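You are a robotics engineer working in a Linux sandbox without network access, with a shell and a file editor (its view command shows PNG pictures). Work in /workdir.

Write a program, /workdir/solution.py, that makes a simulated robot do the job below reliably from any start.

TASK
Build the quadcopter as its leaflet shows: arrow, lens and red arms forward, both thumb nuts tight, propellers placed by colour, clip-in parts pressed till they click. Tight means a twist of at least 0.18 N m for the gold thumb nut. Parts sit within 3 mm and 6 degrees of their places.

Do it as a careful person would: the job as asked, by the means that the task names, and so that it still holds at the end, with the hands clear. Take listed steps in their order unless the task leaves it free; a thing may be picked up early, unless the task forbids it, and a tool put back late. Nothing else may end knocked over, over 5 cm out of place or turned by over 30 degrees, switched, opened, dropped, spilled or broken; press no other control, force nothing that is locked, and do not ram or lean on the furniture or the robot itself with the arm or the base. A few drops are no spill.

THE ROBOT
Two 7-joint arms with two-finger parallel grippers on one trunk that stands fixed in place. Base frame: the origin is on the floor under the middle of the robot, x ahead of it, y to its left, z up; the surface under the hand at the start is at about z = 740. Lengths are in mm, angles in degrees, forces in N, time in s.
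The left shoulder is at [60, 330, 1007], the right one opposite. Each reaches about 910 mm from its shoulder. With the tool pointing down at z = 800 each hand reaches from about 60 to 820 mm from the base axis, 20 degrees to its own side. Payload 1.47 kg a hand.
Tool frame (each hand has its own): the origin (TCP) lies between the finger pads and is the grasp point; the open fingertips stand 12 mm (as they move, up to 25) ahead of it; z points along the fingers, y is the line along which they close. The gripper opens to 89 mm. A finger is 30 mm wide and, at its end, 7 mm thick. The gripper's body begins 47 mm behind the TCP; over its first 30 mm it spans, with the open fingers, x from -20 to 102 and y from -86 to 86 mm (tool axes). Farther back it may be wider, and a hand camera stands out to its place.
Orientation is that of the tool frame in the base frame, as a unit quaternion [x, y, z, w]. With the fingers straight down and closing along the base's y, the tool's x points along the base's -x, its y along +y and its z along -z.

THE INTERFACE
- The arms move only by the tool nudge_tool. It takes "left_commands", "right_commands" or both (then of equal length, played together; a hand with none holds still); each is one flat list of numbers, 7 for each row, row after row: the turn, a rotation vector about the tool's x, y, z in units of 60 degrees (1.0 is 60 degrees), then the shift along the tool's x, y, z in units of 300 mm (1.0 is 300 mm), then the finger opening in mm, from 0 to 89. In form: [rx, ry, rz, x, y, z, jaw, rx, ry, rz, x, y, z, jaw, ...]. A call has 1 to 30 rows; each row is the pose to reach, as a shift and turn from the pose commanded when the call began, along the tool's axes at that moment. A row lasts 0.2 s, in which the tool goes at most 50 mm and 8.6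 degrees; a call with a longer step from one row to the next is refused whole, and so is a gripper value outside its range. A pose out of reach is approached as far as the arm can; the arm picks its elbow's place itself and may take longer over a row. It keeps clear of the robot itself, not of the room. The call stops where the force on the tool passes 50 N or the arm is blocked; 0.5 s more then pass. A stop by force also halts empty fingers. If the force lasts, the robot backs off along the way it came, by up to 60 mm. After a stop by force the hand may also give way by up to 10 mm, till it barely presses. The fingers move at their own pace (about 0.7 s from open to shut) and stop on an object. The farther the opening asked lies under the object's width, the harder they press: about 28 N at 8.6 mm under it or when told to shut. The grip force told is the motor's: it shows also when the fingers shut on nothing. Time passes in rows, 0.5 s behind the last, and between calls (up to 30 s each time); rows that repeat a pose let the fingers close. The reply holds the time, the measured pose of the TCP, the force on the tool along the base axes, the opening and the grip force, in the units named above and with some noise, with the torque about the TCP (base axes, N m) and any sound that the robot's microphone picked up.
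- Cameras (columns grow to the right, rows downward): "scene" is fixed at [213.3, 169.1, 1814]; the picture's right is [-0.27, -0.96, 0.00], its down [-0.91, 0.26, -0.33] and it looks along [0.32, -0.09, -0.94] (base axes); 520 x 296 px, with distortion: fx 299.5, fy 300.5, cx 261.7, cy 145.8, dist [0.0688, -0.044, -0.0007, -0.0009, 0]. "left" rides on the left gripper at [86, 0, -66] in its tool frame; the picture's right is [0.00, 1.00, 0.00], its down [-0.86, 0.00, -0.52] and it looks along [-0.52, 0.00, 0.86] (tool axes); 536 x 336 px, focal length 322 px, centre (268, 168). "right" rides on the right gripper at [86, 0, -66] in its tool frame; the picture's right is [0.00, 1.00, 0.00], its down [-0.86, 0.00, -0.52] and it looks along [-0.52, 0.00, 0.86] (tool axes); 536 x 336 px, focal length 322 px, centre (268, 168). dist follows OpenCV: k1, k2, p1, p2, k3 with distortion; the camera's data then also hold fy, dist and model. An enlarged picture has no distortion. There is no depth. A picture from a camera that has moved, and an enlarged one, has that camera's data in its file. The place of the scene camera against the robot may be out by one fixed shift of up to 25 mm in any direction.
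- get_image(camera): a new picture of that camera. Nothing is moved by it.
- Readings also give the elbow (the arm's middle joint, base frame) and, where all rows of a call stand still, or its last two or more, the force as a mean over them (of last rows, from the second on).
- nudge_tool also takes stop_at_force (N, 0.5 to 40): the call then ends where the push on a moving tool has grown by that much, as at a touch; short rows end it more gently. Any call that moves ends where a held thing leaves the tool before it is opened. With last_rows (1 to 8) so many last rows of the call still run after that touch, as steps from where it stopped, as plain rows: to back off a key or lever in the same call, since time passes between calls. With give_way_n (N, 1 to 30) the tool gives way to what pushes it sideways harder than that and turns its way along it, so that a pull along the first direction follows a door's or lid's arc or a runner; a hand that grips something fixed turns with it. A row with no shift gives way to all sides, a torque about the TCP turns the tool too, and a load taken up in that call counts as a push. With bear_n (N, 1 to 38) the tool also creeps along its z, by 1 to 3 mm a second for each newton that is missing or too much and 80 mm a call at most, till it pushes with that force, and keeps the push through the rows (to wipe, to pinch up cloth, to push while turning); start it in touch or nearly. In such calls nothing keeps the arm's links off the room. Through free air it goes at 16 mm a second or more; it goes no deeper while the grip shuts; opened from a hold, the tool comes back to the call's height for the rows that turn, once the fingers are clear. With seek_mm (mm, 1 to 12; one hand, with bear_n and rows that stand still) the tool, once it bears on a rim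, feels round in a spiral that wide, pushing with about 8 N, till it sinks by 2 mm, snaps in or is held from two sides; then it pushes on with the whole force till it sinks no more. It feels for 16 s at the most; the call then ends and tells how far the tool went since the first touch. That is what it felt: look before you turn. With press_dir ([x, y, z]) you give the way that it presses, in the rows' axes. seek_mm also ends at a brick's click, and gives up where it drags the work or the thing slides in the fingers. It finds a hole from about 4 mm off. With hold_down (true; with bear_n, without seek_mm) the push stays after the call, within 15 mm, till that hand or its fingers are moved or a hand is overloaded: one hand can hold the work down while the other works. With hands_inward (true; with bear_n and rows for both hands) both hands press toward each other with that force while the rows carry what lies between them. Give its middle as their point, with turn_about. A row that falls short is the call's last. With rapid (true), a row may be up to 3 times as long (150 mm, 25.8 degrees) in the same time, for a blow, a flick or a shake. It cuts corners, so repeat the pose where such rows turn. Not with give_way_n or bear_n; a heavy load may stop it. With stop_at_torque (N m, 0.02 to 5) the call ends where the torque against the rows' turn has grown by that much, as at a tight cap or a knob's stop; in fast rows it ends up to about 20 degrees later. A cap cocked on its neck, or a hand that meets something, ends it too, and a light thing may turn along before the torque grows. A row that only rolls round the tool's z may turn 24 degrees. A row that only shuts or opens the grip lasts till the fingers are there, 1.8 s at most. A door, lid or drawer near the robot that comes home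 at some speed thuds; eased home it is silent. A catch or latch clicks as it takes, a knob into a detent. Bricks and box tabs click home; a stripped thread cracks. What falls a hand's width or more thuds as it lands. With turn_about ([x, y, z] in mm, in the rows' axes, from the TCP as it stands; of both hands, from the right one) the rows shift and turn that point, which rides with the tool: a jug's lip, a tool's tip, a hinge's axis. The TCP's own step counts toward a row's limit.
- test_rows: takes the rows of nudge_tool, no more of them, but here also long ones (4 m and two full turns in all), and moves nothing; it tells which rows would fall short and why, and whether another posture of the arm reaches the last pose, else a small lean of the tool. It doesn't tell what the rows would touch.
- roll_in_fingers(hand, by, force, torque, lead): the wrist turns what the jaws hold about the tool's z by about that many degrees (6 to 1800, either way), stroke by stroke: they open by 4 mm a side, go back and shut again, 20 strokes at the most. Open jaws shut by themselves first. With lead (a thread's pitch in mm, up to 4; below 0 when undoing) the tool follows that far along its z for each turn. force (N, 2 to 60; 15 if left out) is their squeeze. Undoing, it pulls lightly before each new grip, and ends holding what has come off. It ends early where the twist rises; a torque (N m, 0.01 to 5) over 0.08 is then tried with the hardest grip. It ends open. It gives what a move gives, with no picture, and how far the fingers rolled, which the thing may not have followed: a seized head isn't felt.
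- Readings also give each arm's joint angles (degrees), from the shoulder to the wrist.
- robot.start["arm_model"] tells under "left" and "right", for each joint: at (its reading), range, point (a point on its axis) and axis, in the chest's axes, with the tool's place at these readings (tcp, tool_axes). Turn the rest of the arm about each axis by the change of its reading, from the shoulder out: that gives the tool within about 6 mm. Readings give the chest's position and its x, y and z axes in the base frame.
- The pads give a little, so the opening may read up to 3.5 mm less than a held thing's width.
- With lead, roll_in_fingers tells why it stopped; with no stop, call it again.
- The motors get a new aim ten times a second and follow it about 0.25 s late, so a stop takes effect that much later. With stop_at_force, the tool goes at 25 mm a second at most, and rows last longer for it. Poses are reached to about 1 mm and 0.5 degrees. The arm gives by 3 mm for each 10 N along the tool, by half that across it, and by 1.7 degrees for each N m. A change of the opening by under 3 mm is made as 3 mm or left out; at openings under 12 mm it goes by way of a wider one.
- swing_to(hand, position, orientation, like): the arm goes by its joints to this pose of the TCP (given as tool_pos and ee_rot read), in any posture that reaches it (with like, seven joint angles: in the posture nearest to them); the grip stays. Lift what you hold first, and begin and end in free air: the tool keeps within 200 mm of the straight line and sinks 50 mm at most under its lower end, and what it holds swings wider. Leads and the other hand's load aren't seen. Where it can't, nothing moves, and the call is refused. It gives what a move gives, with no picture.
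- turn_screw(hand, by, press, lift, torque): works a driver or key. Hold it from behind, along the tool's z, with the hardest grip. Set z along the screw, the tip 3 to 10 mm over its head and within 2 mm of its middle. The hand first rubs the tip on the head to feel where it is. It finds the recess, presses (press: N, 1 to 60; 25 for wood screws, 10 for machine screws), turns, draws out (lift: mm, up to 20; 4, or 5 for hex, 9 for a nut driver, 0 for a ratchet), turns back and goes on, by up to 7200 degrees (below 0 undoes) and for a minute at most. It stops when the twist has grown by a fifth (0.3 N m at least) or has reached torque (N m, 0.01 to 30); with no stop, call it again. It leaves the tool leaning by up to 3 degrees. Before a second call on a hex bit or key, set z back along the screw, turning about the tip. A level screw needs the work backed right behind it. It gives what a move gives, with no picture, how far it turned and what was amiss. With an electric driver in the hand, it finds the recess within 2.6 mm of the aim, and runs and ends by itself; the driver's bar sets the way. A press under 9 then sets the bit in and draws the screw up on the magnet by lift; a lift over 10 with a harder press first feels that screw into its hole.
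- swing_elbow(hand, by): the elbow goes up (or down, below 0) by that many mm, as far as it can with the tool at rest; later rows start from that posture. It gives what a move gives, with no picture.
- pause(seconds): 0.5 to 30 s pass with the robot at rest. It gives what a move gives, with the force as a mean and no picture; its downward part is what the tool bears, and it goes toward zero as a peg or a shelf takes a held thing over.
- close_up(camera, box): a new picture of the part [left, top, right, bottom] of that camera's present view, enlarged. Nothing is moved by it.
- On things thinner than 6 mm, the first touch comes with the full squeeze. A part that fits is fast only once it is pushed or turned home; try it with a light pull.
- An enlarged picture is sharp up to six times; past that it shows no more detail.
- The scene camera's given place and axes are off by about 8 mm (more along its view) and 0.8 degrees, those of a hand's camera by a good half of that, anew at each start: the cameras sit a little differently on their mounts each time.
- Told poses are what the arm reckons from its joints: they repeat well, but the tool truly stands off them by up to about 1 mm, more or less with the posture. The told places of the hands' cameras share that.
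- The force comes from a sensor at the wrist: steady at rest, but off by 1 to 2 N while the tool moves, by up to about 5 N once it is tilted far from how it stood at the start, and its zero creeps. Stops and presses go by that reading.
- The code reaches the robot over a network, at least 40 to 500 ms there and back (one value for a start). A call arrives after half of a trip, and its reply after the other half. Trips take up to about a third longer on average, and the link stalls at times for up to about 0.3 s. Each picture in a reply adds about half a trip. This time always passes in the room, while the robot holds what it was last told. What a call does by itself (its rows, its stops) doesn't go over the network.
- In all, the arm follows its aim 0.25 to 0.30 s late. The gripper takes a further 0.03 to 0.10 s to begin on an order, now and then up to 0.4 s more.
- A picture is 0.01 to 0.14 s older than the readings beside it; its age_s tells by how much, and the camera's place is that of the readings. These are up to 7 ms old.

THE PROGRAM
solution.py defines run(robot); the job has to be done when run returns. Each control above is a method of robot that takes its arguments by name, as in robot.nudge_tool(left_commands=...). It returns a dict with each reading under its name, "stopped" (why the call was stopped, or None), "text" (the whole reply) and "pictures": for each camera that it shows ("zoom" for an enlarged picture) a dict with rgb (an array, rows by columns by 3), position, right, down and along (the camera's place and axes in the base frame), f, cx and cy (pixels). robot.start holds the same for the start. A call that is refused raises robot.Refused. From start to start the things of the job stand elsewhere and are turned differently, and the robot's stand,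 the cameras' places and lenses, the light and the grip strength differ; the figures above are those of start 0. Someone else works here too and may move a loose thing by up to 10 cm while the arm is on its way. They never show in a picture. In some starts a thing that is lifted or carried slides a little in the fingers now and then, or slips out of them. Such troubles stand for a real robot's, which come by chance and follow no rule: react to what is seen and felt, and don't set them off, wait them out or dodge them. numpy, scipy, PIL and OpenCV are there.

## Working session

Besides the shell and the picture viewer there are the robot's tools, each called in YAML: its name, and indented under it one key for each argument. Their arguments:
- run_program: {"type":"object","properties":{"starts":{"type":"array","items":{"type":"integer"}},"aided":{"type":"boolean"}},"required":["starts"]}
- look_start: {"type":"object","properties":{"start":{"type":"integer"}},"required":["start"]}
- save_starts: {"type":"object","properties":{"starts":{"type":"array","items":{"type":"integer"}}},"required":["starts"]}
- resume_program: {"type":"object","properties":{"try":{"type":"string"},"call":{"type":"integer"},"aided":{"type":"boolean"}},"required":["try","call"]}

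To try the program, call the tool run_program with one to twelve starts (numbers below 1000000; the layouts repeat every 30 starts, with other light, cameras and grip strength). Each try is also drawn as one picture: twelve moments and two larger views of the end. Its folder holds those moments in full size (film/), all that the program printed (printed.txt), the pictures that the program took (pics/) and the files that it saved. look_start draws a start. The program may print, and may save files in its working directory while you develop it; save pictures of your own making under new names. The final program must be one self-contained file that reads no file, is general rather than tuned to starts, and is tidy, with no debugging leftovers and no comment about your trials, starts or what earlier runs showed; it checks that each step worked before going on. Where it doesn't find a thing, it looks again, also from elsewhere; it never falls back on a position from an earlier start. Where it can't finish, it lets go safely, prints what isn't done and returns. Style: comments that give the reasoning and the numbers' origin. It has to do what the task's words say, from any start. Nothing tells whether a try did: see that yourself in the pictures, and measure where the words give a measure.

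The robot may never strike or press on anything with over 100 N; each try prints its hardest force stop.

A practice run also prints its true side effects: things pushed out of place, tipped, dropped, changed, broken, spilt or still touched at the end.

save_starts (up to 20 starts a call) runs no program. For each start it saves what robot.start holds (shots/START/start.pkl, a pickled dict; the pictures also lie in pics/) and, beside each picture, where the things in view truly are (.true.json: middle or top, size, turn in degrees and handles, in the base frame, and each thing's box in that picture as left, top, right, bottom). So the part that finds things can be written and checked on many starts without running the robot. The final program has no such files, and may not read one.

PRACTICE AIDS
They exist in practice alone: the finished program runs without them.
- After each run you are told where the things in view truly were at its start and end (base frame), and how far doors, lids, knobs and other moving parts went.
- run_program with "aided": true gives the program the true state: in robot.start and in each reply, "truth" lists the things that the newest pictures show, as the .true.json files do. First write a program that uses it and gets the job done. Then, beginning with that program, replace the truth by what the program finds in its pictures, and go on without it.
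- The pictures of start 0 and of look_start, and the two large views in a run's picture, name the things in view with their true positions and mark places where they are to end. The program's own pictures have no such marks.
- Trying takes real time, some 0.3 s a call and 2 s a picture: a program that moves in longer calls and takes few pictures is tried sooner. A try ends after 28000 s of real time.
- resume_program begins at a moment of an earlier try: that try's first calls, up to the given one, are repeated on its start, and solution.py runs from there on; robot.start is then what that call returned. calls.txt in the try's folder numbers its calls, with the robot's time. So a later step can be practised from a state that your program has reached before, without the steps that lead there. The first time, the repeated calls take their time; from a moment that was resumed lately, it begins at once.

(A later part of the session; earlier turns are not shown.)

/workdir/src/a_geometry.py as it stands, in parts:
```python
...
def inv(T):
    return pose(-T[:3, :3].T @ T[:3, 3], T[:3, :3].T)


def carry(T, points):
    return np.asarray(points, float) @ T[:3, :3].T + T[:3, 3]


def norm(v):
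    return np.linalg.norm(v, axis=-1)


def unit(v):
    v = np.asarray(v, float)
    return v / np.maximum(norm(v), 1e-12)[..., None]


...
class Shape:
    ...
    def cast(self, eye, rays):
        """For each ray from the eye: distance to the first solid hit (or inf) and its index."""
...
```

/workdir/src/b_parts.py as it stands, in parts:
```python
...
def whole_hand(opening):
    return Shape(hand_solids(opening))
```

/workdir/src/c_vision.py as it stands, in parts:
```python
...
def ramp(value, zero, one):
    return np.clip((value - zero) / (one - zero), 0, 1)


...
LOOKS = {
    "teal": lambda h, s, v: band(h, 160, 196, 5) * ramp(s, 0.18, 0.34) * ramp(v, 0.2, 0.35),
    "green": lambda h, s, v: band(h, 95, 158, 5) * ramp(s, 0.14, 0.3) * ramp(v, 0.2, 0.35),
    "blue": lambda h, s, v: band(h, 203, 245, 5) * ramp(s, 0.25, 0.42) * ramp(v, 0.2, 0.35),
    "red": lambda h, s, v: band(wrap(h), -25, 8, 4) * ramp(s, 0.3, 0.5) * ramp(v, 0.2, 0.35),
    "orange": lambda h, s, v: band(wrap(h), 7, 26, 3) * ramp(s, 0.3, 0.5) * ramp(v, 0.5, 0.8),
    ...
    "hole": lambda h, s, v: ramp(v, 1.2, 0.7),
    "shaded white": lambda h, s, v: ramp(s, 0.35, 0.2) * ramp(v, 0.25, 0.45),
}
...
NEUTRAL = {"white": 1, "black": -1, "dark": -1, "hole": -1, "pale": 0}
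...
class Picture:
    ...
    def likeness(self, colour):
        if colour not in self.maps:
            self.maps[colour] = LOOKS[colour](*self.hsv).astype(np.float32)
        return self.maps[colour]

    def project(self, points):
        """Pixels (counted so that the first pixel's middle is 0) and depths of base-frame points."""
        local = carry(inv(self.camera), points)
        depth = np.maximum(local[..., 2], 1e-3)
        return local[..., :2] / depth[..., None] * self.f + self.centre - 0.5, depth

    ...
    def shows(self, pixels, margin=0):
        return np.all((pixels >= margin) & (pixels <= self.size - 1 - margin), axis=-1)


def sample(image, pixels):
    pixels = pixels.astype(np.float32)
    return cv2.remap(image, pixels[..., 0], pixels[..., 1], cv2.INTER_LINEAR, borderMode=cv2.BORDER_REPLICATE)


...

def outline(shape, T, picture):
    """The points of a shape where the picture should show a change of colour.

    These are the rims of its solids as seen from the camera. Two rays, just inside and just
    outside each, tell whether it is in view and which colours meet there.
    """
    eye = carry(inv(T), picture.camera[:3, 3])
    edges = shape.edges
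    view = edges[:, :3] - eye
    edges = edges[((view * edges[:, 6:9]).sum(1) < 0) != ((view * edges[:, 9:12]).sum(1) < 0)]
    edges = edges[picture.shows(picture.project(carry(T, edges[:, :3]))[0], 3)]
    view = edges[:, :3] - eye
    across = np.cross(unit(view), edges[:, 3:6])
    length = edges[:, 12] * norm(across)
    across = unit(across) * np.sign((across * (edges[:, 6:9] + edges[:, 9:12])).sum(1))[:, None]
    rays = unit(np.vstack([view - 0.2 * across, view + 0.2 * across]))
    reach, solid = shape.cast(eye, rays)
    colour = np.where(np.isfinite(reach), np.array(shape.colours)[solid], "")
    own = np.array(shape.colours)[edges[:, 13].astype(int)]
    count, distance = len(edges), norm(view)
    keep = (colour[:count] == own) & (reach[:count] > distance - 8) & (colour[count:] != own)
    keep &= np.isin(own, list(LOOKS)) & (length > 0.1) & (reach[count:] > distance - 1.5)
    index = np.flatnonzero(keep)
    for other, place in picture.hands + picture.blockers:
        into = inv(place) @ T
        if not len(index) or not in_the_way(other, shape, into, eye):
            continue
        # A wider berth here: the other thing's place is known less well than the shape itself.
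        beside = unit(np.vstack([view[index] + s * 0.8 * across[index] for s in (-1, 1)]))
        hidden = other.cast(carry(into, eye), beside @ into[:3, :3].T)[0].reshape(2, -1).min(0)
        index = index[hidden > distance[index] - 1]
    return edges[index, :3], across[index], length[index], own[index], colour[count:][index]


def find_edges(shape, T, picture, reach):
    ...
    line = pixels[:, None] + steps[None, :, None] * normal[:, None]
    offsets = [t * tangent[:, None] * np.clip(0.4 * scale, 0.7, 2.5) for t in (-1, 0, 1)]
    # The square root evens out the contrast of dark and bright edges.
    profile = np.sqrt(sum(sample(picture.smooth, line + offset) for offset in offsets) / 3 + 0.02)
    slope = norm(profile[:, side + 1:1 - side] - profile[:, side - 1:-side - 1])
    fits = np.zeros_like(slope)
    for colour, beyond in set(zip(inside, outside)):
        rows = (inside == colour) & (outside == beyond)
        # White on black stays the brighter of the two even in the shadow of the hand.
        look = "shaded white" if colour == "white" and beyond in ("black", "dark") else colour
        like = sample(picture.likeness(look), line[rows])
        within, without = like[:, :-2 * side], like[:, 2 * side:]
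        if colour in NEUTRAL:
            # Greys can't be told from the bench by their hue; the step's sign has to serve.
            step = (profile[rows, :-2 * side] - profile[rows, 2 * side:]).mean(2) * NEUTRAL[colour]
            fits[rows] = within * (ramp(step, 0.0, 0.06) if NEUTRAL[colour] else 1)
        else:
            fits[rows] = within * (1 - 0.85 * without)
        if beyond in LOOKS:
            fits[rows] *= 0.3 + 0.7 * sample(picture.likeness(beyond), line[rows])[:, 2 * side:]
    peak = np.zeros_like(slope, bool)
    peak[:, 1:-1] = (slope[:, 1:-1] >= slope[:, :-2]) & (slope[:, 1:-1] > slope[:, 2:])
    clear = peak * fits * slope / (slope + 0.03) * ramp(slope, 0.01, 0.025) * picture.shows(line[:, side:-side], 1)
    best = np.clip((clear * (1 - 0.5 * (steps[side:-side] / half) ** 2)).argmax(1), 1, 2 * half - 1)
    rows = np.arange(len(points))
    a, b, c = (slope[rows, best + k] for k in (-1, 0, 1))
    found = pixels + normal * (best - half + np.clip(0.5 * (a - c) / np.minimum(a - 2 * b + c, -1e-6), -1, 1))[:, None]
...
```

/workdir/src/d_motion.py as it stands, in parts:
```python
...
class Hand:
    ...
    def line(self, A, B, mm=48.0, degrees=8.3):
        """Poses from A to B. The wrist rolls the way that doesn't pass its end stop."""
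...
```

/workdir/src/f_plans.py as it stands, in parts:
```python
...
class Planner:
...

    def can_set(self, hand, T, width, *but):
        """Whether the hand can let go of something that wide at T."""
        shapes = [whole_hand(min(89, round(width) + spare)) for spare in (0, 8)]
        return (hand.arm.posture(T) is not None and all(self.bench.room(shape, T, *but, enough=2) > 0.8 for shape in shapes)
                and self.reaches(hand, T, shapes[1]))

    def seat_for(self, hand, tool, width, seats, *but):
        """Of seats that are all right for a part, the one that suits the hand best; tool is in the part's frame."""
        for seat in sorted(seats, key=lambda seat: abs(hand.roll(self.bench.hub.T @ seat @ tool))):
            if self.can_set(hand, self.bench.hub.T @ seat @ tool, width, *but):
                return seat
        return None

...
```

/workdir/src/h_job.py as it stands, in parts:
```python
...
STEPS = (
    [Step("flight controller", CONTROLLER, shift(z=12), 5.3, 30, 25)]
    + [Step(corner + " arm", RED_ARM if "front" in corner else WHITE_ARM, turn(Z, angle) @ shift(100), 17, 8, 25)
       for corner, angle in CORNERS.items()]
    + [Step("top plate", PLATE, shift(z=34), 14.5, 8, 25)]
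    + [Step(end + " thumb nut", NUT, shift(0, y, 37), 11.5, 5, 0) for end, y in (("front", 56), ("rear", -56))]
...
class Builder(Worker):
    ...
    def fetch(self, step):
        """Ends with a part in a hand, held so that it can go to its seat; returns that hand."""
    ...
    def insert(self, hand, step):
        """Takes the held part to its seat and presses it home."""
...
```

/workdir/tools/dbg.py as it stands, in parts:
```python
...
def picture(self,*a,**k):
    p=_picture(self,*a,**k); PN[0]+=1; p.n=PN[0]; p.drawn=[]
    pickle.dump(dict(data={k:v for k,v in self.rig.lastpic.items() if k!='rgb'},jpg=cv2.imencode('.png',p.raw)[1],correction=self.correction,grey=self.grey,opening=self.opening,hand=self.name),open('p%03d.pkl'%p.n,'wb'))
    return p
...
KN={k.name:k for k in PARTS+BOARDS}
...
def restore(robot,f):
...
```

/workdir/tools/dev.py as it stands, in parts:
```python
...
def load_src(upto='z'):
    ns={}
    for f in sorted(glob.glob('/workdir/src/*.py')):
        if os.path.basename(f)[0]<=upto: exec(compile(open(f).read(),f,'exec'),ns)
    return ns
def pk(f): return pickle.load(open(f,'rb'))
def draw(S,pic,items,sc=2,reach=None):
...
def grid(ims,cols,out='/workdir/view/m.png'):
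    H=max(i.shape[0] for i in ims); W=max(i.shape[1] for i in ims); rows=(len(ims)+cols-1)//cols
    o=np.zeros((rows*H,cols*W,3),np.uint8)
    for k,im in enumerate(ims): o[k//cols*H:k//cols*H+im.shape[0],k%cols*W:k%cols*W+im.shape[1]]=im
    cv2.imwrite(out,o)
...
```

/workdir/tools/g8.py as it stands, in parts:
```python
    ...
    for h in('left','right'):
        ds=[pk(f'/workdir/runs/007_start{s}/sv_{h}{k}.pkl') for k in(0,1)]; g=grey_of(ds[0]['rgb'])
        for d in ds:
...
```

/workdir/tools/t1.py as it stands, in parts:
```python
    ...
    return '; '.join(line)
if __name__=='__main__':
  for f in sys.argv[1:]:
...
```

```bash
cd /workdir && cat src/h_job.py tools/dbg.py tools/x5.py tools/dev.py tools/build.py
```

```text
# ---------------------------------------------------------------------------
# The job
# ---------------------------------------------------------------------------
class Step:
    """One part to mount.

    seat: its pose in the hub's frame. entry: how far over the seat it first meets what guides it.
    push: the force that takes it home. lean: how far the tool may lean meanwhile.
    """

    def __init__(self, name, kind, seat, entry, push, lean=45):
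        self.name, self.kind, self.entry, self.push, self.lean = name, kind, entry, push, lean
        turns = kind.folds or 24
        self.seats = [seat @ turn(Z, 360 * k / turns) for k in range(turns)]


CORNERS = {"front right": 45, "front left": 135, "rear left": 225, "rear right": 315}
# In the leaflet's order.
STEPS = (
    [Step("flight controller", CONTROLLER, shift(z=12), 5.3, 30, 25)]
    + [Step(corner + " arm", RED_ARM if "front" in corner else WHITE_ARM, turn(Z, angle) @ shift(100), 17, 8, 25)
       for corner, angle in CORNERS.items()]
    + [Step("top plate", PLATE, shift(z=34), 14.5, 8, 25)]
    + [Step(end + " thumb nut", NUT, shift(0, y, 37), 11.5, 5, 0) for end, y in (("front", 56), ("rear", -56))]
    + [Step("battery", BATTERY, shift(z=37), 11, 30, 25), Step("GPS mast", MAST, shift(0, -87, 12), 21, 30, 70),
       Step("nose camera", CAMERA, shift(0, 90, 12), 9.5, 30, 25)]
    + [Step(corner + " propeller", kind, turn(Z, CORNERS[corner]) @ shift(150, 0, 52.4) @ turn(Z, 90), 9.6, 30, 25)
       for corner, kind in (("front right", ORANGE), ("rear left", ORANGE), ("front left", GREEN), ("rear right", GREEN))])

# Spots over which six pictures, each about 720 by 450 mm, cover the bench; and others between them.
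FIRST_LOOKS = [(420, 350), (740, 380), (720, 40), (480, -20), (420, -350), (740, -380)]
SECOND_LOOKS = [(x, y) for y, xs in ((450, (380, 600, 800)), (170, (760, 560, 340)),
                                     (-170, (340, 560, 760)), (-480, (800, 600, 380))) for x in xs]


class Builder(Worker):
    def get_to_know(self):
        """Surveys the bench and calibrates both cameras on the hub plate."""
        bench = self.bench
        by_hand = self.overview(FIRST_LOOKS)
        for hand, pictures in by_hand.items():
            hand.grey = bench_grey(pictures)
            for picture in pictures:
                picture.balance(hand.grey)
        pictures = sum(by_hand.values(), [])
        bench.find_leaflets(pictures)
        bench.take_stock(pictures, [HUB], together=False)
        if not bench.all_of(HUB):
            bench.take_stock(sum(self.overview(SECOND_LOOKS, 330).values(), []), [HUB], together=False)
        if not bench.all_of(HUB):
            raise Trouble("the hub plate is nowhere to be seen")
        for hand in (self.rig.right, self.rig.left):
            views = self.views(hand, bench.hub, [(330, -110, 22), (210, -50, 30), (230, 10, 12), (420, 60, 15), (220, 120, 30)])
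            hand.correction, T, count, _ = calibrate(views, HUB.shape, bench.hub.T)
            if count < 3:
                raise Trouble("the hub plate didn't show clearly enough")
            bench.move_hub(T)
            hand.level = T[2, 3]
            for picture in by_hand[hand]:
                picture.camera = picture.told @ hand.correction
        bench.level = np.mean([hand.level for hand in self.rig.hands])
        bench.leaflets = []
        bench.find_leaflets(pictures)
        bench.take_stock(pictures, BOARDS + PARTS)

    def settle_hub(self):
        """Draws the hub plate to where both hands reach all of the finished quadcopter."""
        bench, planner = self.bench, self.planner
        site, move, in_the_way = planner.site()
        bench.kept_free = [(step.kind.shape, site @ step.seats[0]) for step in STEPS] + [(HUB.shape, site)]
        for thing in in_the_way:
            pictures = self.locate(thing, self.nearest_hand(thing.middle))
            pick = planner.relay(thing, None, thing.kind.rests)
            if pick is None:
                raise Trouble(f"the {thing.kind.name} can't be moved out of the way")
            self.take(pick, pictures)
            self.lay_aside(pick.hand)
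        if move:
            hub = bench.hub
            for pick in itertools.islice(planner.picks(hub, self.rig.hands), 40):
                goals = sorted((site, site @ turn(Z, 180)), key=lambda T: abs(pick.hand.roll(T @ pick.grasp.T)))
                goals = [T for T in goals if planner.can_set(pick.hand, T @ pick.grasp.T, pick.grasp.pinch.width, hub)]
                if goals:
                    self.take(pick, [])
                    self.put_down(pick.hand, goals[0])
                    self.find_hub(pick.hand)
                    return
            raise Trouble("the hub plate can't be taken")

    def fit_hub(self, pictures, mm=2.0):
        """The hub lies flat on the bench: only its place and heading are open."""
        hub = self.bench.hub
        T = pose((*hub.T[:2, 3], self.bench.level)) @ turn(Z, heading(hub.T[:3, 0]))
        return fit_pose(HUB.shape, T, pictures, stiffness((0.25, 0.25, mm), (mm, mm, 0.8)), (2 * mm, mm, 1, 0.7))

    def find_hub(self, hand):
        pictures = self.views(hand, self.bench.hub, [(260, 0, 18)])
        fit = self.fit_hub(pictures, 4)
        if fit.share < 0.4:
            raise Trouble("the hub plate isn't where it was")
        self.bench.move_hub(fit.T)

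    def fetch(self, step):
        """Ends with a part in a hand, held so that it can go to its seat; returns that hand."""
        bench, planner, kind = self.bench, self.planner, step.kind
        for _ in range(5):
            if not bench.loose(kind):
                raise Trouble(f"no {kind.name} is in sight")
            plans = {thing: planner.direct(thing, step, self.rig.hands) for thing in bench.loose(kind)}
            thing = min(plans, key=lambda thing: (plans[thing].cost if plans[thing] else 50) - 100 * thing.seen)
            pictures = self.locate(thing, plans[thing].hand if plans[thing] else self.nearest_hand(thing.middle))
            direct = planner.direct(thing, step, self.rig.hands)
            relay = None if direct and direct.cost < 5 else planner.relay(thing, step, kind.rests[:1])
            if relay and direct and (thing.laid or relay.cost > direct.cost - 1):
                relay = None
            pick = relay or direct or planner.handover(thing, step)
            if pick is None:
                pick = relay = planner.relay(thing, step, kind.rests)
            if pick is None:
                raise Trouble(f"the fingers can't get at the {kind.name}")
            self.take(pick, pictures)
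            hand = pick.hand if pick in (relay, direct) else self.hand_over(pick.hand, step)
            if pick is not relay and self.seat_of(hand, step) is not None:
                return hand
            self.lay_aside(hand, step)
            thing.laid = True
        raise Trouble(f"no good hold was found on the {kind.name}")

    def seat_of(self, hand, step):
        """The seat to which the held part can go as it is held, or None."""
        tool, pinch = inv(hand.load.T), hand.load.pinch
        if not pinch.firm or lean_of(tool) > step.lean + (4 if step.kind is NUT else 12):
            return None
        return self.planner.seat_for(hand, tool, pinch.width, step.seats)

    def aim(self, hand, step, seat):
        """Looks at the held part and its seat in one picture, so that the camera's errors cancel."""
        bench, load = self.bench, hand.load
        aside = (bench.hub.T @ seat @ inv(load.T))[:3, 1] * (28 if step.kind in (ORANGE, GREEN) else 0)
        hover = pose(aside + Z * max(step.entry + 14, 45 - seat[2, 3])) @ bench.hub.T @ seat @ inv(load.T)
        if gap(hand.tool, hover)[0] < 60:
            self.slide(hand, hover)
        else:
            self.travel(hand, hover)
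        picture = hand.picture()
        self.check_load(hand, picture)
        picture.hands.append((step.kind.shape, picture.tool @ load.T))
        base = bench.hub
        if step.kind in (ORANGE, GREEN):
            base = min(bench.all_of(RED_ARM) + bench.all_of(WHITE_ARM), key=lambda arm: norm(arm.seat[:2, 3] - seat[:2, 3]))
        elif step.kind is BATTERY:
            base = bench.all_of(PLATE)[0]
        picture.blockers = bench.hiders(base)
        if base is bench.hub:
            fit = self.fit_hub([picture])
        else:
            fit = fit_pose(base.kind.shape, base.T, [picture], stiffness((0.4, 0.4, 1.5), (2, 2, 0.8)), (4, 2, 1, 0.7))
        if fit.share < 0.35:
            raise Trouble("the quadcopter isn't where it was")
        hand.tool = picture.tool
        if base is bench.hub:
            bench.move_hub(fit.T)
            return fit.T @ seat
        return fit.T @ inv(base.nominal) @ seat

    def insert(self, hand, step):
        """Takes the held part to its seat and presses it home."""
        seat = self.seat_of(hand, step)
        for attempt in range(3):
            T = self.aim(hand, step, seat)
            goal = T @ inv(hand.load.T)
            hand.follow([shift(z=step.entry + 12) @ goal, shift(z=step.entry + 4) @ goal], mm=8, stop_at_force=5)
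            self.probe(hand, step, T)
            break
        thing = hand.load.thing
        thing.T, thing.nominal = hand.tool @ hand.load.T, seat
        thing.seat = seat
        self.bench.things.append(thing)
        if step.kind is NUT:
            self.screw(hand, thing, T)
        self.let_go(hand, hand.load.pinch.width)
        self.verify(hand, thing)

    def verify(self, hand, thing):
        bench = self.bench
        self.rise(hand)
        picture = self.picture_of(hand, None, bench.hub)
        bench.move_hub(self.fit_hub([picture]).T)
        picture.blockers = bench.hiders(thing)
        fit = fit_pose(thing.kind.shape, thing.T, [picture], stiffness(2, 2), (3, 2, 1, 0.7))
        return fit


def run(robot):
    builder = Builder(robot)
    builder.get_to_know()
    builder.settle_hub()
    for step in STEPS:
        builder.insert(builder.fetch(step), step)
# ---- development wrapper: logs and pictures ----
import pickle,re,time,sys,os,traceback
np.set_printoptions(precision=1,suppress=True,linewidth=170)
LOGF=open('log.txt','w'); DEP=[0]; NOW=[0.0,0]; PN=[0]
def log(*a): print('%4.0f'%NOW[0],' '*DEP[0]+' '.join(map(str,a)),file=LOGF,flush=True)
def extra(r):
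    return ' | '.join(l[:230] for l in r['text'].split('\n') if not re.match(r'(time|left_|right_|chest|truth|(left|right) joints allow)',l) and l.strip() and 'picture' not in l)
def show(T): return '%s y%.0f t%.0f'%(T[:3,3],heading(T[:3,0]),angle_between(T[:3,2],Z))
def rel(A,B):
    v=twist(inv(A)@B); return 'd%s r%s'%(v[3:],np.degrees(v[:3]))
SN={id(k.shape):k.name for k in PARTS+BOARDS}
def brief(v):
    if isinstance(v,Hand): return v.name
    if isinstance(v,Thing): return '%s@%s'%(v.kind.name,show(v.T))
    if isinstance(v,(Step,Kind)): return v.name
    if isinstance(v,Pick): return 'Pick(%s w%.0f mid%s lean%.0f inpart%.0f roll%.0f spare%d cost%.1f)'%(v.hand.name,v.grasp.pinch.width,v.grasp.pinch.middle,lean_of(v.thing.T@v.grasp.T),lean_of(v.grasp.T),v.hand.roll(v.thing.T@v.grasp.T),v.spare,v.cost)
    if isinstance(v,np.ndarray) and v.shape==(4,4): return show(v)
    if isinstance(v,Fit): return 'Fit(%.2f)'%v.share
    if isinstance(v,tuple): return '('+', '.join(map(brief,v))+')'
    if isinstance(v,list): return '[%d]'%len(v)
    if isinstance(v,(bool,int,float,str,np.bool_)) or v is None: return str(v)
    return ''
_call=Rig.call
def call(self,control,**k):
    NOW[1]+=1
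    try: r=_call(self,control,**k)
    except Exception as e:
        log('#%d'%NOW[1],control,'REFUSED',str(e)[:200]); raise
    NOW[0]=self.time; x=extra(r).replace('the force on the tool changed by as much as was asked; the commanded pose now lies on the row\'s line, as far along as the tool got','touch')
    if x and control not in('close_up','get_image'):
        h=self.left if 'left_commands' in k or k.get('hand')=='left' else self.right
        log('#%d'%NOW[1],control,x,'F',h.force,'open',h.opening)
    if 'pictures' in r and r['pictures']: self.lastpic=list(r['pictures'].values())[0]
    return r
Rig.call=call
PICS=[]
_picture=Hand.picture
def picture(self,*a,**k):
    p=_picture(self,*a,**k); PN[0]+=1; p.n=PN[0]; p.drawn=[]
    pickle.dump(dict(data={k:v for k,v in self.rig.lastpic.items() if k!='rgb'},jpg=cv2.imencode('.png',p.raw)[1],correction=self.correction,grey=self.grey,opening=self.opening,hand=self.name),open('p%03d.pkl'%p.n,'wb'))
    return p
Hand.picture=picture
FITS=open('fits.pkl','wb'); QUIET=[0]
_fit=fit_pose
def pack(bodies): return [(SN.get(id(s)) or s.solids,T) for s,T in bodies]
def fit_pose(shape,T,pictures,prior,reaches=(4,2,1)):
    f=_fit(shape,T,pictures,prior,reaches)
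    if not QUIET[0] and not (sys._getframe(1).f_code.co_name=='check_load' and reaches[0]==4):
        log('fit',SN[id(shape)],[p.n for p in pictures],'%.2f/%.0f'%(f.share,f.matched),rel(T,f.T))
        pickle.dump(dict(kind=SN[id(shape)],T=T,out=f.T,prior=prior,reaches=reaches,pics=[(p.n,p.camera,pack(p.hands),pack(p.blockers)) for p in pictures]),FITS); FITS.flush()
    return f
def quiet(fn,say=None):
    def w(*a,**k):
        QUIET[0]+=1
        try: r=fn(*a,**k)
        finally: QUIET[0]-=1
        if say and not QUIET[0]: say(a,r)
        return r
    return w
recognise=quiet(recognise,lambda a,r:log('recognise',a[0].name,r and ('%.2f/%.0f'%(r.share,r.matched),show(r.T))))
calibrate=quiet(calibrate,lambda a,r:log('calibrate',[p.n for p in a[0]],rel(np.eye(4),r[0]),show(r[1]),r[2:]))
Bench.take_stock=quiet(Bench.take_stock,lambda a,r:log('stock',[p.n for p in a[1]],'; '.join('%s %s%s'%(t.kind.name,t.middle.round(),'%.2f'%t.fit.share if hasattr(t,'fit') else '') for t in a[0].things if t.seat is None and t.kind in a[2]),'MISSING',[k.name for k in a[2] if len(a[0].all_of(k))<k.count]))
def traced(cls,name,result=False,inner=False):
    fn=getattr(cls,name)
    def w(self,*a,**k):
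        if QUIET[0]: return fn(self,*a,**k)
        t0=time.process_time(); s=name+'('+', '.join(filter(None,map(brief,a)))+')'
        if not result: log(s,'#%d'%NOW[1])
        DEP[0]+=1; QUIET[0]+=inner
        try: r=fn(self,*a,**k)
        except Trouble as e:
            if not hasattr(e,'logged'): e.logged=1; log('TROUBLE',e,'in',name)
            raise
        finally: DEP[0]-=1; QUIET[0]-=inner
        if result: log(name if len(s)>60 else s,'->',brief(r),'%.1fs'%(time.process_time()-t0) if time.process_time()-t0>1 else '')
        return r
    setattr(cls,name,w)
for n in ('locate','take','put_down','hand_over','fetch','insert','aim','verify','settle_hub','find_hub','screw','recover','search','tighten','press_home','hold_hub','inspect'):
    if hasattr(Builder,n): traced(Builder,n)
for n in ('direct','relay','handover','site','meeting'): traced(Planner,n,True,True)
def snapshot(b,name):
    rig=b.rig
    st=dict(start={k:v for k,v in rig.robot.start.items() if k not in('pictures','text','truth')},calls=NOW[1],
        hands={h.name:(h.correction,h.grey,h.parked) for h in rig.hands},level=b.bench.level,leaflets=[s.solids for s,_ in b.bench.leaflets],
        things=[(t.kind.name,{k:v for k,v in t.__dict__.items() if k not in('kind','fit')}) for t in b.bench.things],kept=pack(b.bench.kept_free))
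    st['start']['pictures']={k:dict(v,rgb=v['rgb'][:,:,:0]) for k,v in rig.robot.start['pictures'].items()}
    pickle.dump(st,open(name+'.pkl','wb'))
KN={k.name:k for k in PARTS+BOARDS}
class Fake:
    def __init__(s,robot,start): s.r=robot; s.start=start
    def __getattr__(s,n): return getattr(s.r,n)
def restore(robot,f):
    st=pickle.load(open(f,'rb')); b=Builder(Fake(robot,st['start'])); NOW[1]=st['calls']
    if robot is not None: b.rig.call('pause',seconds=.5)
    for h in b.rig.hands: h.correction,h.grey,h.parked=st['hands'][h.name]; h.jaw=h.opening
    b.bench.level=st['level']; b.bench.leaflets=[(Shape(s),np.eye(4)) for s in st['leaflets']]
    b.bench.kept_free=[(KN[n].shape,T) for n,T in st['kept']]
    for n,d in st['things']:
        t=Thing(KN[n],None); t.__dict__.update(d); b.bench.things.append(t)
    return b
_fetch=Builder.fetch
def fetch(self,step):
    snapshot(self,'s%02d'%STEPS.index(step)); return _fetch(self,step)
Builder.fetch=fetch
_settle=Builder.settle_hub
def settle(self):
    snapshot(self,'s_hub'); return _settle(self)
Builder.settle_hub=settle
def probe(self,h,step,S):
    G=h.load.T; rig=self.rig; rig.call('pause',seconds=.5); f0=h.force.copy(); out=[]
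    r=h.follow([S@shift(z=-4)@inv(G)],mm=3,stop_at_force=3)
    for k in range(30):
        e=inv(S)@h.tool@G; F=h.force-f0
        out.append('z%.1f F%.0f'%(e[2,3],F[2])+('*' if k and extra(r) else ''))
        if F[2]>step.push or e[2,3]<-5: break
        r=h.nudge([pose(-1.5*S[:3,2])@h.tool]*2)
    log('PROBE',', '.join(out),'| end',e[:3,3],F,h.opening)
Builder.probe=probe
def screw(self,h,thing,S):
    for k in range(3):
        r=self.rig.call('roll_in_fingers',hand=h.name,by=1800,force=15,torque=0.3,lead=1.0)
        log('ROLL',(inv(S)@h.tool@h.load.T)[:3,3],r[h.name+'_torque'],r['stopped'])
        if 'twist' in r['text'] and 'no stop' not in r['text']: break
Builder.screw=screw
import pickle,glob,sys,os
import numpy as np,cv2
np.set_printoptions(precision=2,suppress=True,linewidth=170)
def load_src(upto='z'):
    ns={}
    for f in sorted(glob.glob('/workdir/src/*.py')):
        if os.path.basename(f)[0]<=upto: exec(compile(open(f).read(),f,'exec'),ns)
    return ns
def pk(f): return pickle.load(open(f,'rb'))
def draw(S,pic,items,sc=2,reach=None):
    im=cv2.resize(np.clip(pic.rgb*140,0,255).astype(np.uint8)[:,:,::-1],None,fx=sc,fy=sc,interpolation=cv2.INTER_CUBIC)
    for shape,T in items:
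        P=S['outline'](shape,T,pic)[0]
        px=pic.project(S['carry'](T,P))[0]
        col=[(255,0,255)]*len(px)
        if reach:
            P,pl,ln,cl=S['find_edges'](shape,T,pic,reach)
            miss=((S['carry'](T,P)-pic.camera[:3,3])*pl).sum(1)
            col=[(0,255,0) if c>.15 and abs(m)<.4 else (0,255,255) if c>.15 else (255,0,255) for c,m in zip(cl,miss)]
        for q,c in zip(px,col): cv2.circle(im,tuple(np.round(((q+.5)*sc-.5)*16).astype(int)),int(16*(1.2 if sc>1 else .6)),c,-1,cv2.LINE_AA,4)
    return im
def ortho(S,pic,T,x0,x1,y0,y1,res=6,grid=10):
    xs=np.arange(x0,x1,1/res); ys=np.arange(y1,y0,-1/res)
    P=np.stack(np.meshgrid(xs,ys)+(np.zeros((len(ys),len(xs))),),-1)
    im=S['sample'](pic.rgb,pic.project(S['carry'](T,P))[0]); im=np.clip(im**.8*150,0,255).astype(np.uint8)[:,:,::-1].copy()
    o=im.copy()
    for x in range(int(np.ceil(x0/grid))*grid,int(x1),grid):
        u=int(round((x-x0)*res)); cv2.line(o,(u,0),(u,im.shape[0]),(0,255,255),1); cv2.putText(im,str(x),(u+1,10),0,.35,(0,255,255),1); cv2.putText(o,str(x),(u+1,10),0,.35,(0,255,255),1)
    for y in range(int(np.ceil(y0/grid))*grid,int(y1),grid):
        v=int(round((y1-y)*res)); cv2.line(o,(0,v),(im.shape[1],v),(0,255,255),1); cv2.putText(im,str(y),(1,v-1),0,.35,(0,255,255),1); cv2.putText(o,str(y),(1,v-1),0,.35,(0,255,255),1)
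    return cv2.addWeighted(im,.7,o,.3,0)
def grid(ims,cols,out='/workdir/view/m.png'):
    H=max(i.shape[0] for i in ims); W=max(i.shape[1] for i in ims); rows=(len(ims)+cols-1)//cols
    o=np.zeros((rows*H,cols*W,3),np.uint8)
    for k,im in enumerate(ims): o[k//cols*H:k//cols*H+im.shape[0],k%cols*W:k%cols*W+im.shape[1]]=im
    cv2.imwrite(out,o)
def kept(S,f):
    d=pk(f); C=d['told']
    p=S['Picture'](dict(f=d['f'],cx=d['centre'][0],cy=d['centre'][1],position=C[:3,3],right=C[:3,0],down=C[:3,1],along=C[:3,2],rgb=d['rgb']),np.eye(4),(135,135,135))
    p.camera=d['camera']; p.blockers=[(S['Shape'](s),T) for s,T in d['blockers']]; p.items=d['items']; return p
# build.py [-u LETTER] [extra files...]: concatenates src (up to letter) and extras into solution.py
import sys,glob,os
a=sys.argv[1:]; upto='z'
if a and a[0]=='-u': upto=a[1]; a=a[2:]
t=''.join(open(f).read() for f in sorted(glob.glob('/workdir/src/*.py')) if os.path.basename(f)[0]<=upto)
for f in a: t+='\n\n'+open(f).read()
compile(t,'solution.py','exec'); open('/workdir/solution.py','w').write(t); print(t.count('\n'),'lines')
```

```bash
cd /workdir && cat runs/013_start24/log.txt | cut -c1-260; ls runs/013_start24 | head -80 | tr '\n' ' '
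```

```text
  24 stock [1, 2, 3, 4, 5, 6] hub plate [527.  15. 758.]0.61 MISSING []
  40 calibrate [7, 8, 9, 10, 11] d[ 2.3  0.9 -6.4] r[-0.3 -0.2  0. ] [525.   14.6 738.1] y114 t0 (5, np.float64(0.7449374256065336))
  58 calibrate [12, 13, 14, 15, 16] d[1.8 3.6 2.4] r[-0.2  0.1 -0.3] [524.4  14.9 739.5] y114 t0 (5, np.float64(0.4872230824725842))
  58 stock [1, 2, 3, 4, 5, 6] hub plate [522.  14. 764.]0.61; arm board [624. 335. 749.]0.91; propeller board [ 670. -311.  753.]0.99; top plate [802. 401. 756.]0.95; red arm [525. 174. 765.]0.72; red arm [601. 335. 778.]0.65; white arm [656. 335. 779.]0.70; w
  58 settle_hub() #35
  58  site() -> ([360.   20.  738.8] y90 t0, True, [0]) 
  58  take(Pick(right w80 mid[ 0.   0.  10.3] lean0 inpart0 roll-13 spare8 cost1.9), [0]) #35
  89   fit hub plate [17] 0.66/644 d[-0.2 -1.2 -1.3] r[-0.3  0.1  0.5]
  89   fit hub plate [17] 0.66/648 d[-0.2 -1.2 -1.3] r[-0.3  0.1  0.5]
  99  put_down(right, [360.   20.  738.8] y90 t0) #43
 105   #46 nudge_tool stopped in row 9 (right hand): touch F [-0.4 -0.2 -1.2] open 80.1
 108  find_hub(right) #48
 111   fit hub plate [18] 0.71/881 d[-0.2  0.5 -0.7] r[-0.1 -0.1  0.2]
 111 fetch(flight controller) #51
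 111  direct -> Pick(right w32 mid[ 0.  0. 11.] lean2 inpart0 roll12 spare8 cost1.8) 
 111  locate(flight controller@[724.6 -49.8 739.1] y35 t2, right) #51
 119   fit flight controller [19, 20] 0.95/361 d[ 1.  -1.2  0.3] r[ 0.7  1.2 -1. ]
 119  direct -> Pick(right w32 mid[ 0.  0. 11.] lean1 inpart0 roll-79 spare8 cost2.0) 
 119  take(Pick(right w32 mid[ 0.  0. 11.] lean1 inpart0 roll-79 spare8 cost2.0), [2]) #55
 125   fit flight controller [21] 0.96/181 d[-0.2 -0.2 -0.5] r[-1.3  0.2  0. ]
 125   fit flight controller [19, 20, 21] 0.95/537 d[-0.1 -0.1 -0.2] r[-0.3  0.1  0. ]
 133   fit flight controller [22] 0.96/121 d[-0.  -0.6  0.2] r[-0.8  0.1  0.1]
 133  direct -> Pick(right w32 mid[ 0.  0. 11.] lean0 inpart0 roll-9 spare8 cost1.4) 
 133  put_down(right, [ 390.  -280.   738.8] y90 t0) #63
 141   #66 nudge_tool stopped in row 9 (right hand): touch F [-0.7 -0.5  1.8] open 32.1
 143  direct -> Pick(right w32 mid[ 0.  0. 11.] lean0 inpart0 roll-8 spare8 cost1.4) 
 143  locate(flight controller@[ 389.2 -280.1  739.2] y90 t0, right) #68
 150   fit flight controller [23, 24] 0.94/359 d[-0.5  0.6 -0.1] r[-0.4 -0.1  0.3]
 150  direct -> Pick(right w32 mid[ 0.  0. 11.] lean1 inpart0 roll-8 spare8 cost1.4) 
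 150  take(Pick(right w32 mid[ 0.  0. 11.] lean1 inpart0 roll-8 spare8 cost1.4), [2]) #73
 153   fit flight controller [25] 0.99/187 d[ 0.2 -0.1 -0.4] r[-0.5  0.1  0. ]
 153   fit flight controller [23, 24, 25] 0.93/531 d[-0.  -0.1 -0.2] r[-0.1  0.6  0.1]
 160   fit flight controller [26] 1.00/129 d[ 0.  -0.5  0.3] r[-0.4 -0.3  0.3]
 160 insert(right, flight controller) #81
 160  aim(right, flight controller, [ 0.  0. 12.] y0 t0) #81
 165   fit flight controller [27] 0.69/90 d[-0.1 -0.3  0.6] r[ 1.2  0.2 -0.1]
 165   fit hub plate [27] 0.58/398 d[ 0.2 -0.1 -0.9] r[-0.2 -0.1 -0.1]
 170  #87 nudge_tool stopped in row 5 (right hand): touch F [-0.1  0.1  1. ] open 32.1
 179  #94 nudge_tool heard: snap F [-6.3 -7.4 21.9] open 32.1
 182  PROBE z2.2 F1, z2.1 F4, z2.2 F6, z2.2 F9, z2.1 F13, z2.1 F15, z2.0 F20, z1.0 F22*, z1.0 F24, z1.0 F26, z1.0 F31 | end [ 0.1 -1.   1. ] [ -7.8 -10.6  30.8] 32.1
 186  verify(right, flight controller@[360.9  20.1 751. ] y90 t0) #99
 187   fit hub plate [28] 0.59/509 d[ 0.   0.3 -0.7] r[-0.  -0.1  0.1]
 187   fit flight controller [28] 0.50/78 d[-0.1  0.3  1.5] r[ 1.2 -0.2  0.1]
 187 fetch(front right arm) #101
 187  direct -> Pick(left w18 mid[-16.   0.  27.] lean6 inpart0 roll-11 spare8 cost0.7) 
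 187  direct -> Pick(left w18 mid[-16.   0.  27.] lean2 inpart0 roll-88 spare8 cost0.9) 
 187  locate(red arm@[521.3 177.3 734. ] y148 t6, left) #101
 195   fit red arm [29, 30] 0.89/787 d[-0.6  0.6  0.6] r[ 1.6  0.2 -0.3]
 195  direct -> Pick(left w18 mid[-16.   0.  27.] lean5 inpart0 roll-12 spare8 cost0.7) 
 195  take(Pick(left w18 mid[-16.   0.  27.] lean5 inpart0 roll-12 spare8 cost0.7), [2]) #106
 199   fit red arm [31] 0.88/352 d[-0.1 -0.1  0.1] r[-0.2 -0.   0. ]
 199   fit red arm [29, 30, 31] 0.89/1139 d[-0. -0. -0.] r[-0.1 -0.  -0. ]
 207   fit red arm [32] 0.96/148 d[-0.1 -0.2 -0.1] r[-0.2  0.   0.1]
 207 insert(left, front right arm) #114
 207  aim(left, front right arm, [70.7 70.7  0. ] y45 t0) #114
 212   fit red arm [33] 0.94/148 d[-0.3  0.   0.1] r[-0.1  0.3  0.1]
 212   fit hub plate [33] 0.77/397 d[-0.4  0.5  0.3] r[ 0.  -0.  -0.4]
 218  #120 nudge_tool stopped in row 9 (left hand): touch F [-0.3  0.1  1.2] open 18.0
 221  PROBE z0.1 F1, z-0.1 F2, z-0.2 F5, z-0.3 F11 | end [-1.2  0.2 -0.3] [-2.3  3.1 11.2] 18.0
 224  verify(left, red arm@[289.1  89.4 738.9] y135 t0) #125
 226   fit hub plate [34] 0.80/411 d[ 0.  -0.   0.4] r[ 0. -0.  0.]
 226   fit red arm [34] 0.82/342 d[-0.2  0.   0.3] r[-0.3  0.1 -0.3]
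 226 fetch(front left arm) #127
 226  direct -> Pick(left w18 mid[-16.   0.  27.] lean2 inpart0 roll-88 spare8 cost0.9) 
 226  locate(red arm@[599.5 336.9 746.7] y91 t2, left) #127
 233   fit red arm [35, 36] 0.74/555 d[-0.3 -1.7 -0. ] r[-2.1  0.4  0.3]
 233  direct -> Pick(left w18 mid[-16.   0.  27.] lean0 inpart0 roll-88 spare8 cost0.8) 
 233  take(Pick(left w18 mid[-16.   0.  27.] lean0 inpart0 roll-88 spare8 cost0.8), [2]) #131
 238   fit red arm [37] 0.83/333 d[-0.2 -0.4 -0. ] r[-0.3 -0.3 -0.1]
 238   fit red arm [35, 36, 37] 0.75/870 d[-0.1 -0.   0.1] r[ 0.1 -0.1 -0. ]
 245   fit red arm [38] 0.95/148 d[-0.2 -0.3  0.2] r[-0.4 -0.3  0.1]
 245 insert(left, front left arm) #139
 245  aim(left, front left arm, [-70.7  70.7   0. ] y135 t0) #139
 252   fit red arm [39] 0.97/152 d[-0.3  0.   0. ] r[ 0.3  0.3 -0.2]
 252   fit hub plate [39] 0.66/337 d[-0.  -0.1  0.3] r[ 0.  0. -0.]
 258  #145 nudge_tool stopped in row 9 (left hand): touch F [-0.1 -0.8  0.5] open 18.0
 261  PROBE z0.3 F1, z0.1 F3, z0.1 F7, z-0.0 F11 | end [-0.4  0.2 -0. ] [-2.3  2.4 10.6] 18.0
 264  verify(left, red arm@[288.7 -50.9 739.1] y-135 t0) #150
 265   fit hub plate [40] 0.72/375 d[-0.  -0.1  0.4] r[ 0. -0. -0.]
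 265   fit red arm [40] 0.91/377 d[0.2 0.8 0.3] r[0.  0.2 0.4]
 265 fetch(rear left arm) #152
 265  direct -> Pick(left w18 mid[-16.   0.  27.] lean9 inpart0 roll92 spare8 cost1.3) 
 265  direct -> Pick(left w18 mid[-16.   0.  27.] lean2 inpart0 roll93 spare8 cost0.8) 
 265  locate(white arm@[543.5 335.7 747.3] y91 t2, left) #152
 273   fit white arm [41, 42] 0.40/304 d[-0.4  3.5 -1. ] r[5.6 0.9 0.8]
 273   recognise white arm ('0.47/306', '[542.7 335.4 746.5] y91 t4')
 273  direct -> Pick(left w18 mid[-16.   0.  27.] lean4 inpart0 roll92 spare8 cost1.0) 
 273  take(Pick(left w18 mid[-16.   0.  27.] lean4 inpart0 roll92 spare8 cost1.0), [2]) #156
 277   fit white arm [43] 0.80/241 d[0.9 0.3 1.1] r[ 0.4  0.5 -0.1]
 277   fit white arm [41, 42, 43] 0.60/608 d[ 0.1 -2.   0.3] r[-3.8  0.4  0.1]
 284   fit white arm [44] 0.30/48 d[0.4 0.  0.1] r[-0.1  0.1  0. ]
 284   TROUBLE the white arm doesn't sit in the fingers as it should in take
calls.txt film film.png fits.pkl log.txt p001.pkl p002.pkl p003.pkl p004.pkl p005.pkl p006.pkl p007.pkl p008.pkl p009.pkl p010.pkl p011.pkl p012.pkl p013.pkl p014.pkl p015.pkl p016.pkl p017.pkl p018.pkl p019.pkl p020.pkl p021.pkl p022.pkl p023.pkl p024.pkl p025.pkl p026.pkl p027.pkl p028.pkl p029.pkl p030.pkl p031.pkl p032.pkl p033.pkl p034.pkl p035.pkl p036.pkl p037.pkl p038.pkl p039.pkl p040.pkl p041.pkl p042.pkl p043.pkl p044.pkl pics printed.txt s00.pkl s01.pkl s02.pkl s03.pkl s_hub.pkl solution.py 
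```

```bash
cd /workdir && cat > tools/vf.py <<'EOF'
# vf.py RUNDIR PICNUM[:kindprefix]... [-r refit] [-s scale] [-c cols] [-n no overlay]: shows the last fit that used each picture
import sys; sys.path.insert(0,'/workdir/tools')
from dev import *
S=load_src(); KN={k.name:k for k in S['PARTS']+S['BOARDS']}
def pic(run,n):
    d=pk('%s/p%03d.pkl'%(run,n)); data=dict(d['data'],rgb=cv2.imdecode(np.frombuffer(d['jpg'],np.uint8),1))
    p=S['Picture'](data,d['correction'],d['grey']); p.n=n; p.hands=[(S['fingers'](round(d['opening'])),p.tool)]; return p
def unpack(L): return [(KN[s].shape if isinstance(s,str) else S['Shape'](s),T) for s,T in L]
def fits(run):
    f=open(run+'/fits.pkl','rb'); L=[]
    while True:
        try: L.append(pickle.load(f))
        except Exception: return L
def pics_of(run,F):
    L=[]
    for n,cam,hands,bl in F['pics']:
        p=pic(run,n); p.camera=cam; p.hands=unpack(hands); p.blockers=unpack(bl); L.append(p)
    return L
def rel(A,B):
    v=S['twist'](S['inv'](A)@B); return 'd%s r%s'%(v[3:].round(1),np.degrees(v[:3]).round(1))
def rundir(r): return r if os.path.isdir(r) else glob.glob('/workdir/runs/'+r.replace('_','_start') if '_' in r else '/workdir/runs/'+r+'*')[0]
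if __name__=='__main__':
    a=sys.argv[1:]; opt=lambda k,d:(lambda i:(a.pop(i),float(a.pop(i)))[1])(a.index(k)) if k in a else d
    flag=lambda k:(a.remove(k) or True) if k in a else False
    sc=opt('-s',1.4); cols=int(opt('-c',2)); refit=flag('-r'); no=flag('-n')
    run=rundir(a[0]); FS=fits(run); ims=[]
    for w in a[1:]:
        n,_,k=w.partition(':'); n=int(n)
        c=[F for F in FS if n in [q[0] for q in F['pics']] and F['kind'].startswith(k)]
        if not c or no: p=pic(run,n); ims.append(draw(S,p,[],sc)); continue
        F=c[0 if refit else -1]; P=pics_of(run,F); T=F['out']; sh=KN[F['kind']].shape
        if refit:
            f=S['fit_pose'](sh,F['T'],P,F['prior'],F['reaches']); T=f.T; print(n,F['kind'],'%.2f/%.0f'%(f.share,f.matched),rel(F['T'],T))
        ims.append(draw(S,[p for p in P if p.n==n][0],[(sh,T)],sc,1.5))
    grid(ims,cols)
EOF
export OMP_NUM_THREADS=1; python3 tools/vf.py 013_24 41 42 43 44
```

```text
(no output)
```

View /workdir/view/m.png

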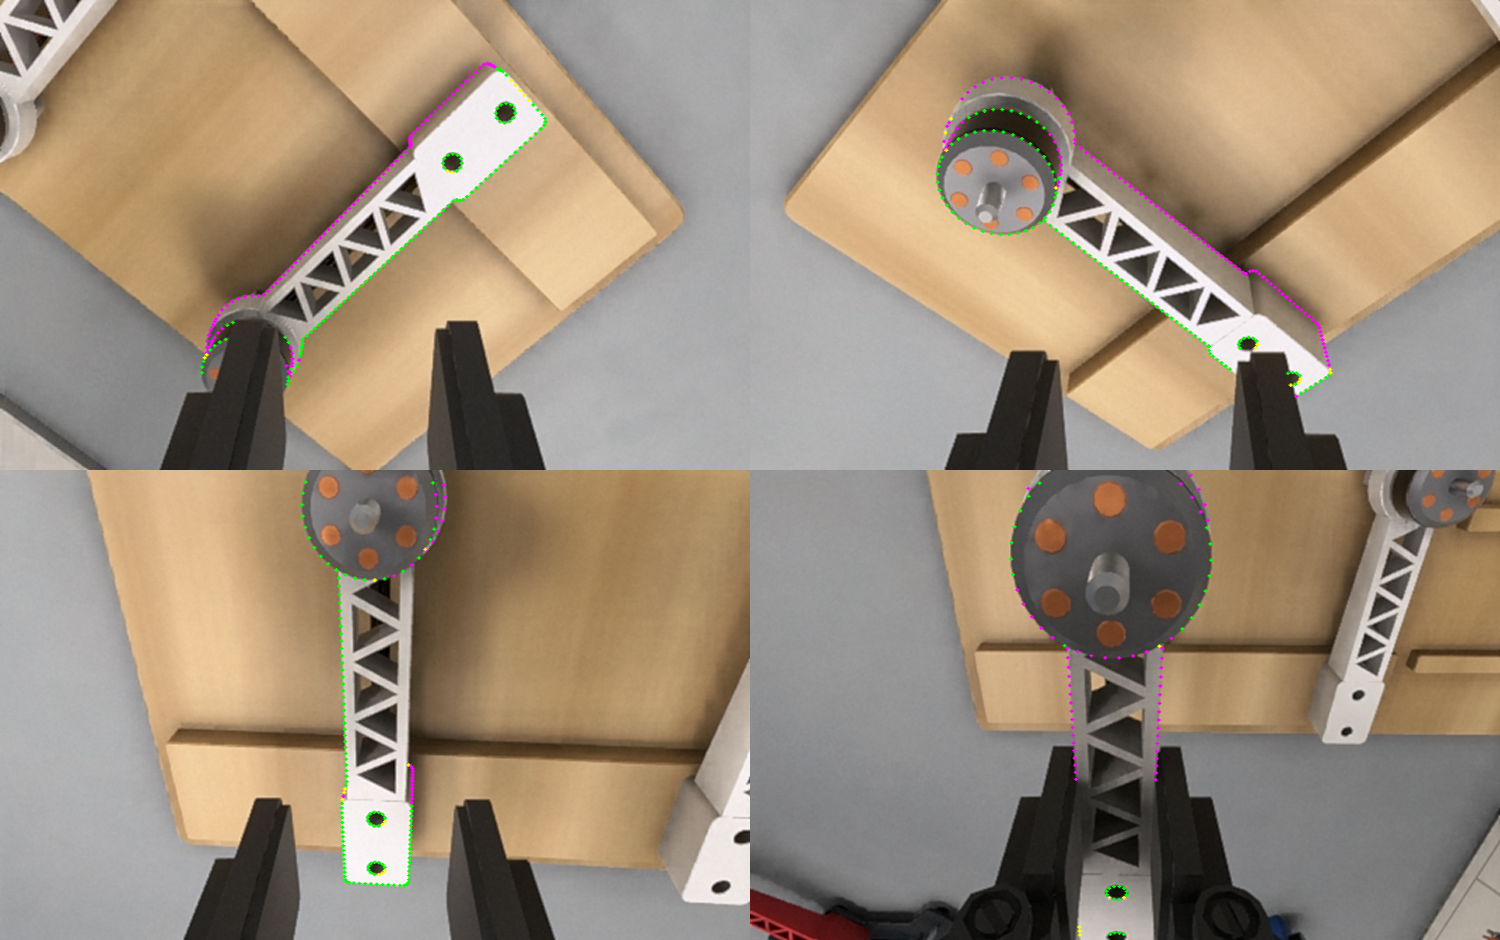

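```bash
cd /workdir && python3 - <<'EOF'
import re
f='src/c_vision.py'; t=open(f).read()
old=t[t.index('def outline('):t.index('    index = np.flatnonzero(keep)')]
new='''def outline(shape, T, picture):
    """The points of a shape where the picture should show a change of colour.

    These are the rims of its solids as seen from the camera. Two rays, just inside and just
    outside each, tell whether it is in view and which colours meet there. White sides lie in
    shade and look like the bench, so of white solids the rims of the lit faces are taken.
    """
    eye, colours = carry(inv(T), picture.camera[:3, 3]), np.array(shape.colours)
    edges = shape.edges
    normals = edges[:, 6:12].reshape(-1, 2, 3)
    counts = ((edges[:, None, :3] - eye) * normals).sum(2) < 0
    white = colours[edges[:, 13].astype(int)] == "white"
    counts[white] &= normals[white] @ T[2, :3] > 0.6
    rim = (counts[:, 0] != counts[:, 1]) & picture.shows(picture.project(carry(T, edges[:, :3]))[0], 3)
    edges, white, face = edges[rim], white[rim], counts[rim].argmax(1)
    near, far = (normals[rim][np.arange(len(edges)), k] for k in (face, 1 - face))
    view = edges[:, :3] - eye
    across = np.cross(unit(view), edges[:, 3:6])
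    length = edges[:, 12] * norm(across)
    outward = far - near * (near * far).sum(1, keepdims=True)
    across = unit(across) * np.sign((across * outward).sum(1))[:, None]
    rays = unit(np.vstack([view - 0.2 * across, view + 0.2 * across]))
    reach, solid = shape.cast(eye, rays)
    colour = np.where(np.isfinite(reach), colours[solid], "")
    own = colours[edges[:, 13].astype(int)]
    count, distance = len(edges), norm(view)
    drops = white & (np.abs(((eye + rays[count:] * np.minimum(reach[count:], 1e4)[:, None] - edges[:, :3]) * near).sum(1)) > 0.05)
    keep = (colour[:count] == own) & (reach[:count] > distance - 8) & ((colour[count:] != own) | drops)
    keep &= np.isin(own, list(LOOKS)) & (length > 0.1) & (reach[count:] > distance - 1.5)
'''
t=t.replace(old,new)
old=t[t.index('        # White on black stays'):t.index('        if beyond in LOOKS:')]
new='''        like = sample(picture.likeness("lit" if colour == "white" else colour), line[rows])
        within, without = like[:, :-2 * side], like[:, 2 * side:]
        if colour in NEUTRAL:
            # Greys can't be told from the bench by their hue; the step's sign has to serve.
            step = (profile[rows, :-2 * side] - profile[rows, 2 * side:]).mean(2) * NEUTRAL[colour]
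            fits[rows] = within * (ramp(step, 0.0, 0.06) if NEUTRAL[colour] else 1)
            if colour == "white":
                fits[rows] = np.maximum(fits[rows], within * ramp(without, 0.3, 0.1))
        else:
            fits[rows] = within * (1 - 0.85 * without)
'''
t=t.replace(old,new).replace('        if beyond in LOOKS:','        if beyond in LOOKS and beyond != "white":')
t=t.replace('''    "shaded white": lambda h, s, v: ramp(s, 0.35, 0.2) * ramp(v, 0.25, 0.45),''','''    # White as it may look anywhere, also in the shadow of the hand.
    "lit": lambda h, s, v: ramp(s, 0.35, 0.2) * (0.6 * ramp(v, 0.25, 0.45) + 0.4 * ramp(v, 1.1, 1.3)),''')
open(f,'w').write(t)
f='src/f_plans.py'; t=open(f).read()
t=t.replace('''    def can_set(self, hand, T, width, *but):''','''    def can_set(self, hand, T, width, *but, spare=0.8):''')
t=t.replace('''shapes = [whole_hand(min(89, round(width) + spare)) for spare in (0, 8)]''','''shapes = [whole_hand(min(89, round(width) + wider)) for wider in (0, 8)]''')
t=t.replace('''enough=2) > 0.8 for shape in shapes)''','''enough=2) > spare for shape in shapes)''')
t=t.replace('''    def seat_for(self, hand, tool, width, seats, *but):''','''    def seat_for(self, hand, tool, width, seats, *but, spare=0.8):''')
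t=t.replace('''@ seat @ tool, width, *but):''','''@ seat @ tool, width, *but, spare=spare):''')
open(f,'w').write(t)
f='src/h_job.py'; t=open(f).read()
t=t.replace("return self.planner.seat_for(hand, tool, pinch.width, step.seats)","return self.planner.seat_for(hand, tool, pinch.width, step.seats, spare=-1.5)")
open(f,'w').write(t)
EOF
export OMP_NUM_THREADS=1; python3 tools/vf.py 013_24 41 42 43 44 22 27:hub -r -s 0.95 -c 3
cat > tools/xr.py <<'EOF'
def run(robot):
    b=restore(robot,'/workdir/runs/013_start24/s03.pkl')
    for step in STEPS[3:]: b.insert(b.fetch(step),step)
EOF
python3 tools/build.py tools/dbg.py tools/x5.py tools/xr.py; sed -n '150,154p' runs/013_start24/calls.txt | cut -c1-150
```

```text
41 white arm 0.86/627 d[-0.3 -1.3 -0.5] r[-1.4  0.9 -0. ]
42 white arm 0.86/627 d[-0.3 -1.3 -0.5] r[-1.4  0.9 -0. ]
43 white arm 0.91/276 d[0.8 0.6 1. ] r[ 1.   0.2 -0.1]
44 white arm 0.67/108 d[ 0.4 -0.1  0.1] r[-0.3  0.1 -0. ]
22 flight controller 0.96/121 d[-0.  -0.5  0.1] r[-0.8  0.1  0.1]
27 hub plate 0.58/398 d[ 0.2 -0.1 -0.9] r[-0.2 -0.1 -0.1]
1944 lines
150 264.0 s nudge_tool
151 265.2 s nudge_tool
152 265.4 s get_image
153 269.8 s swing_to
154 270.0 s close_up
```

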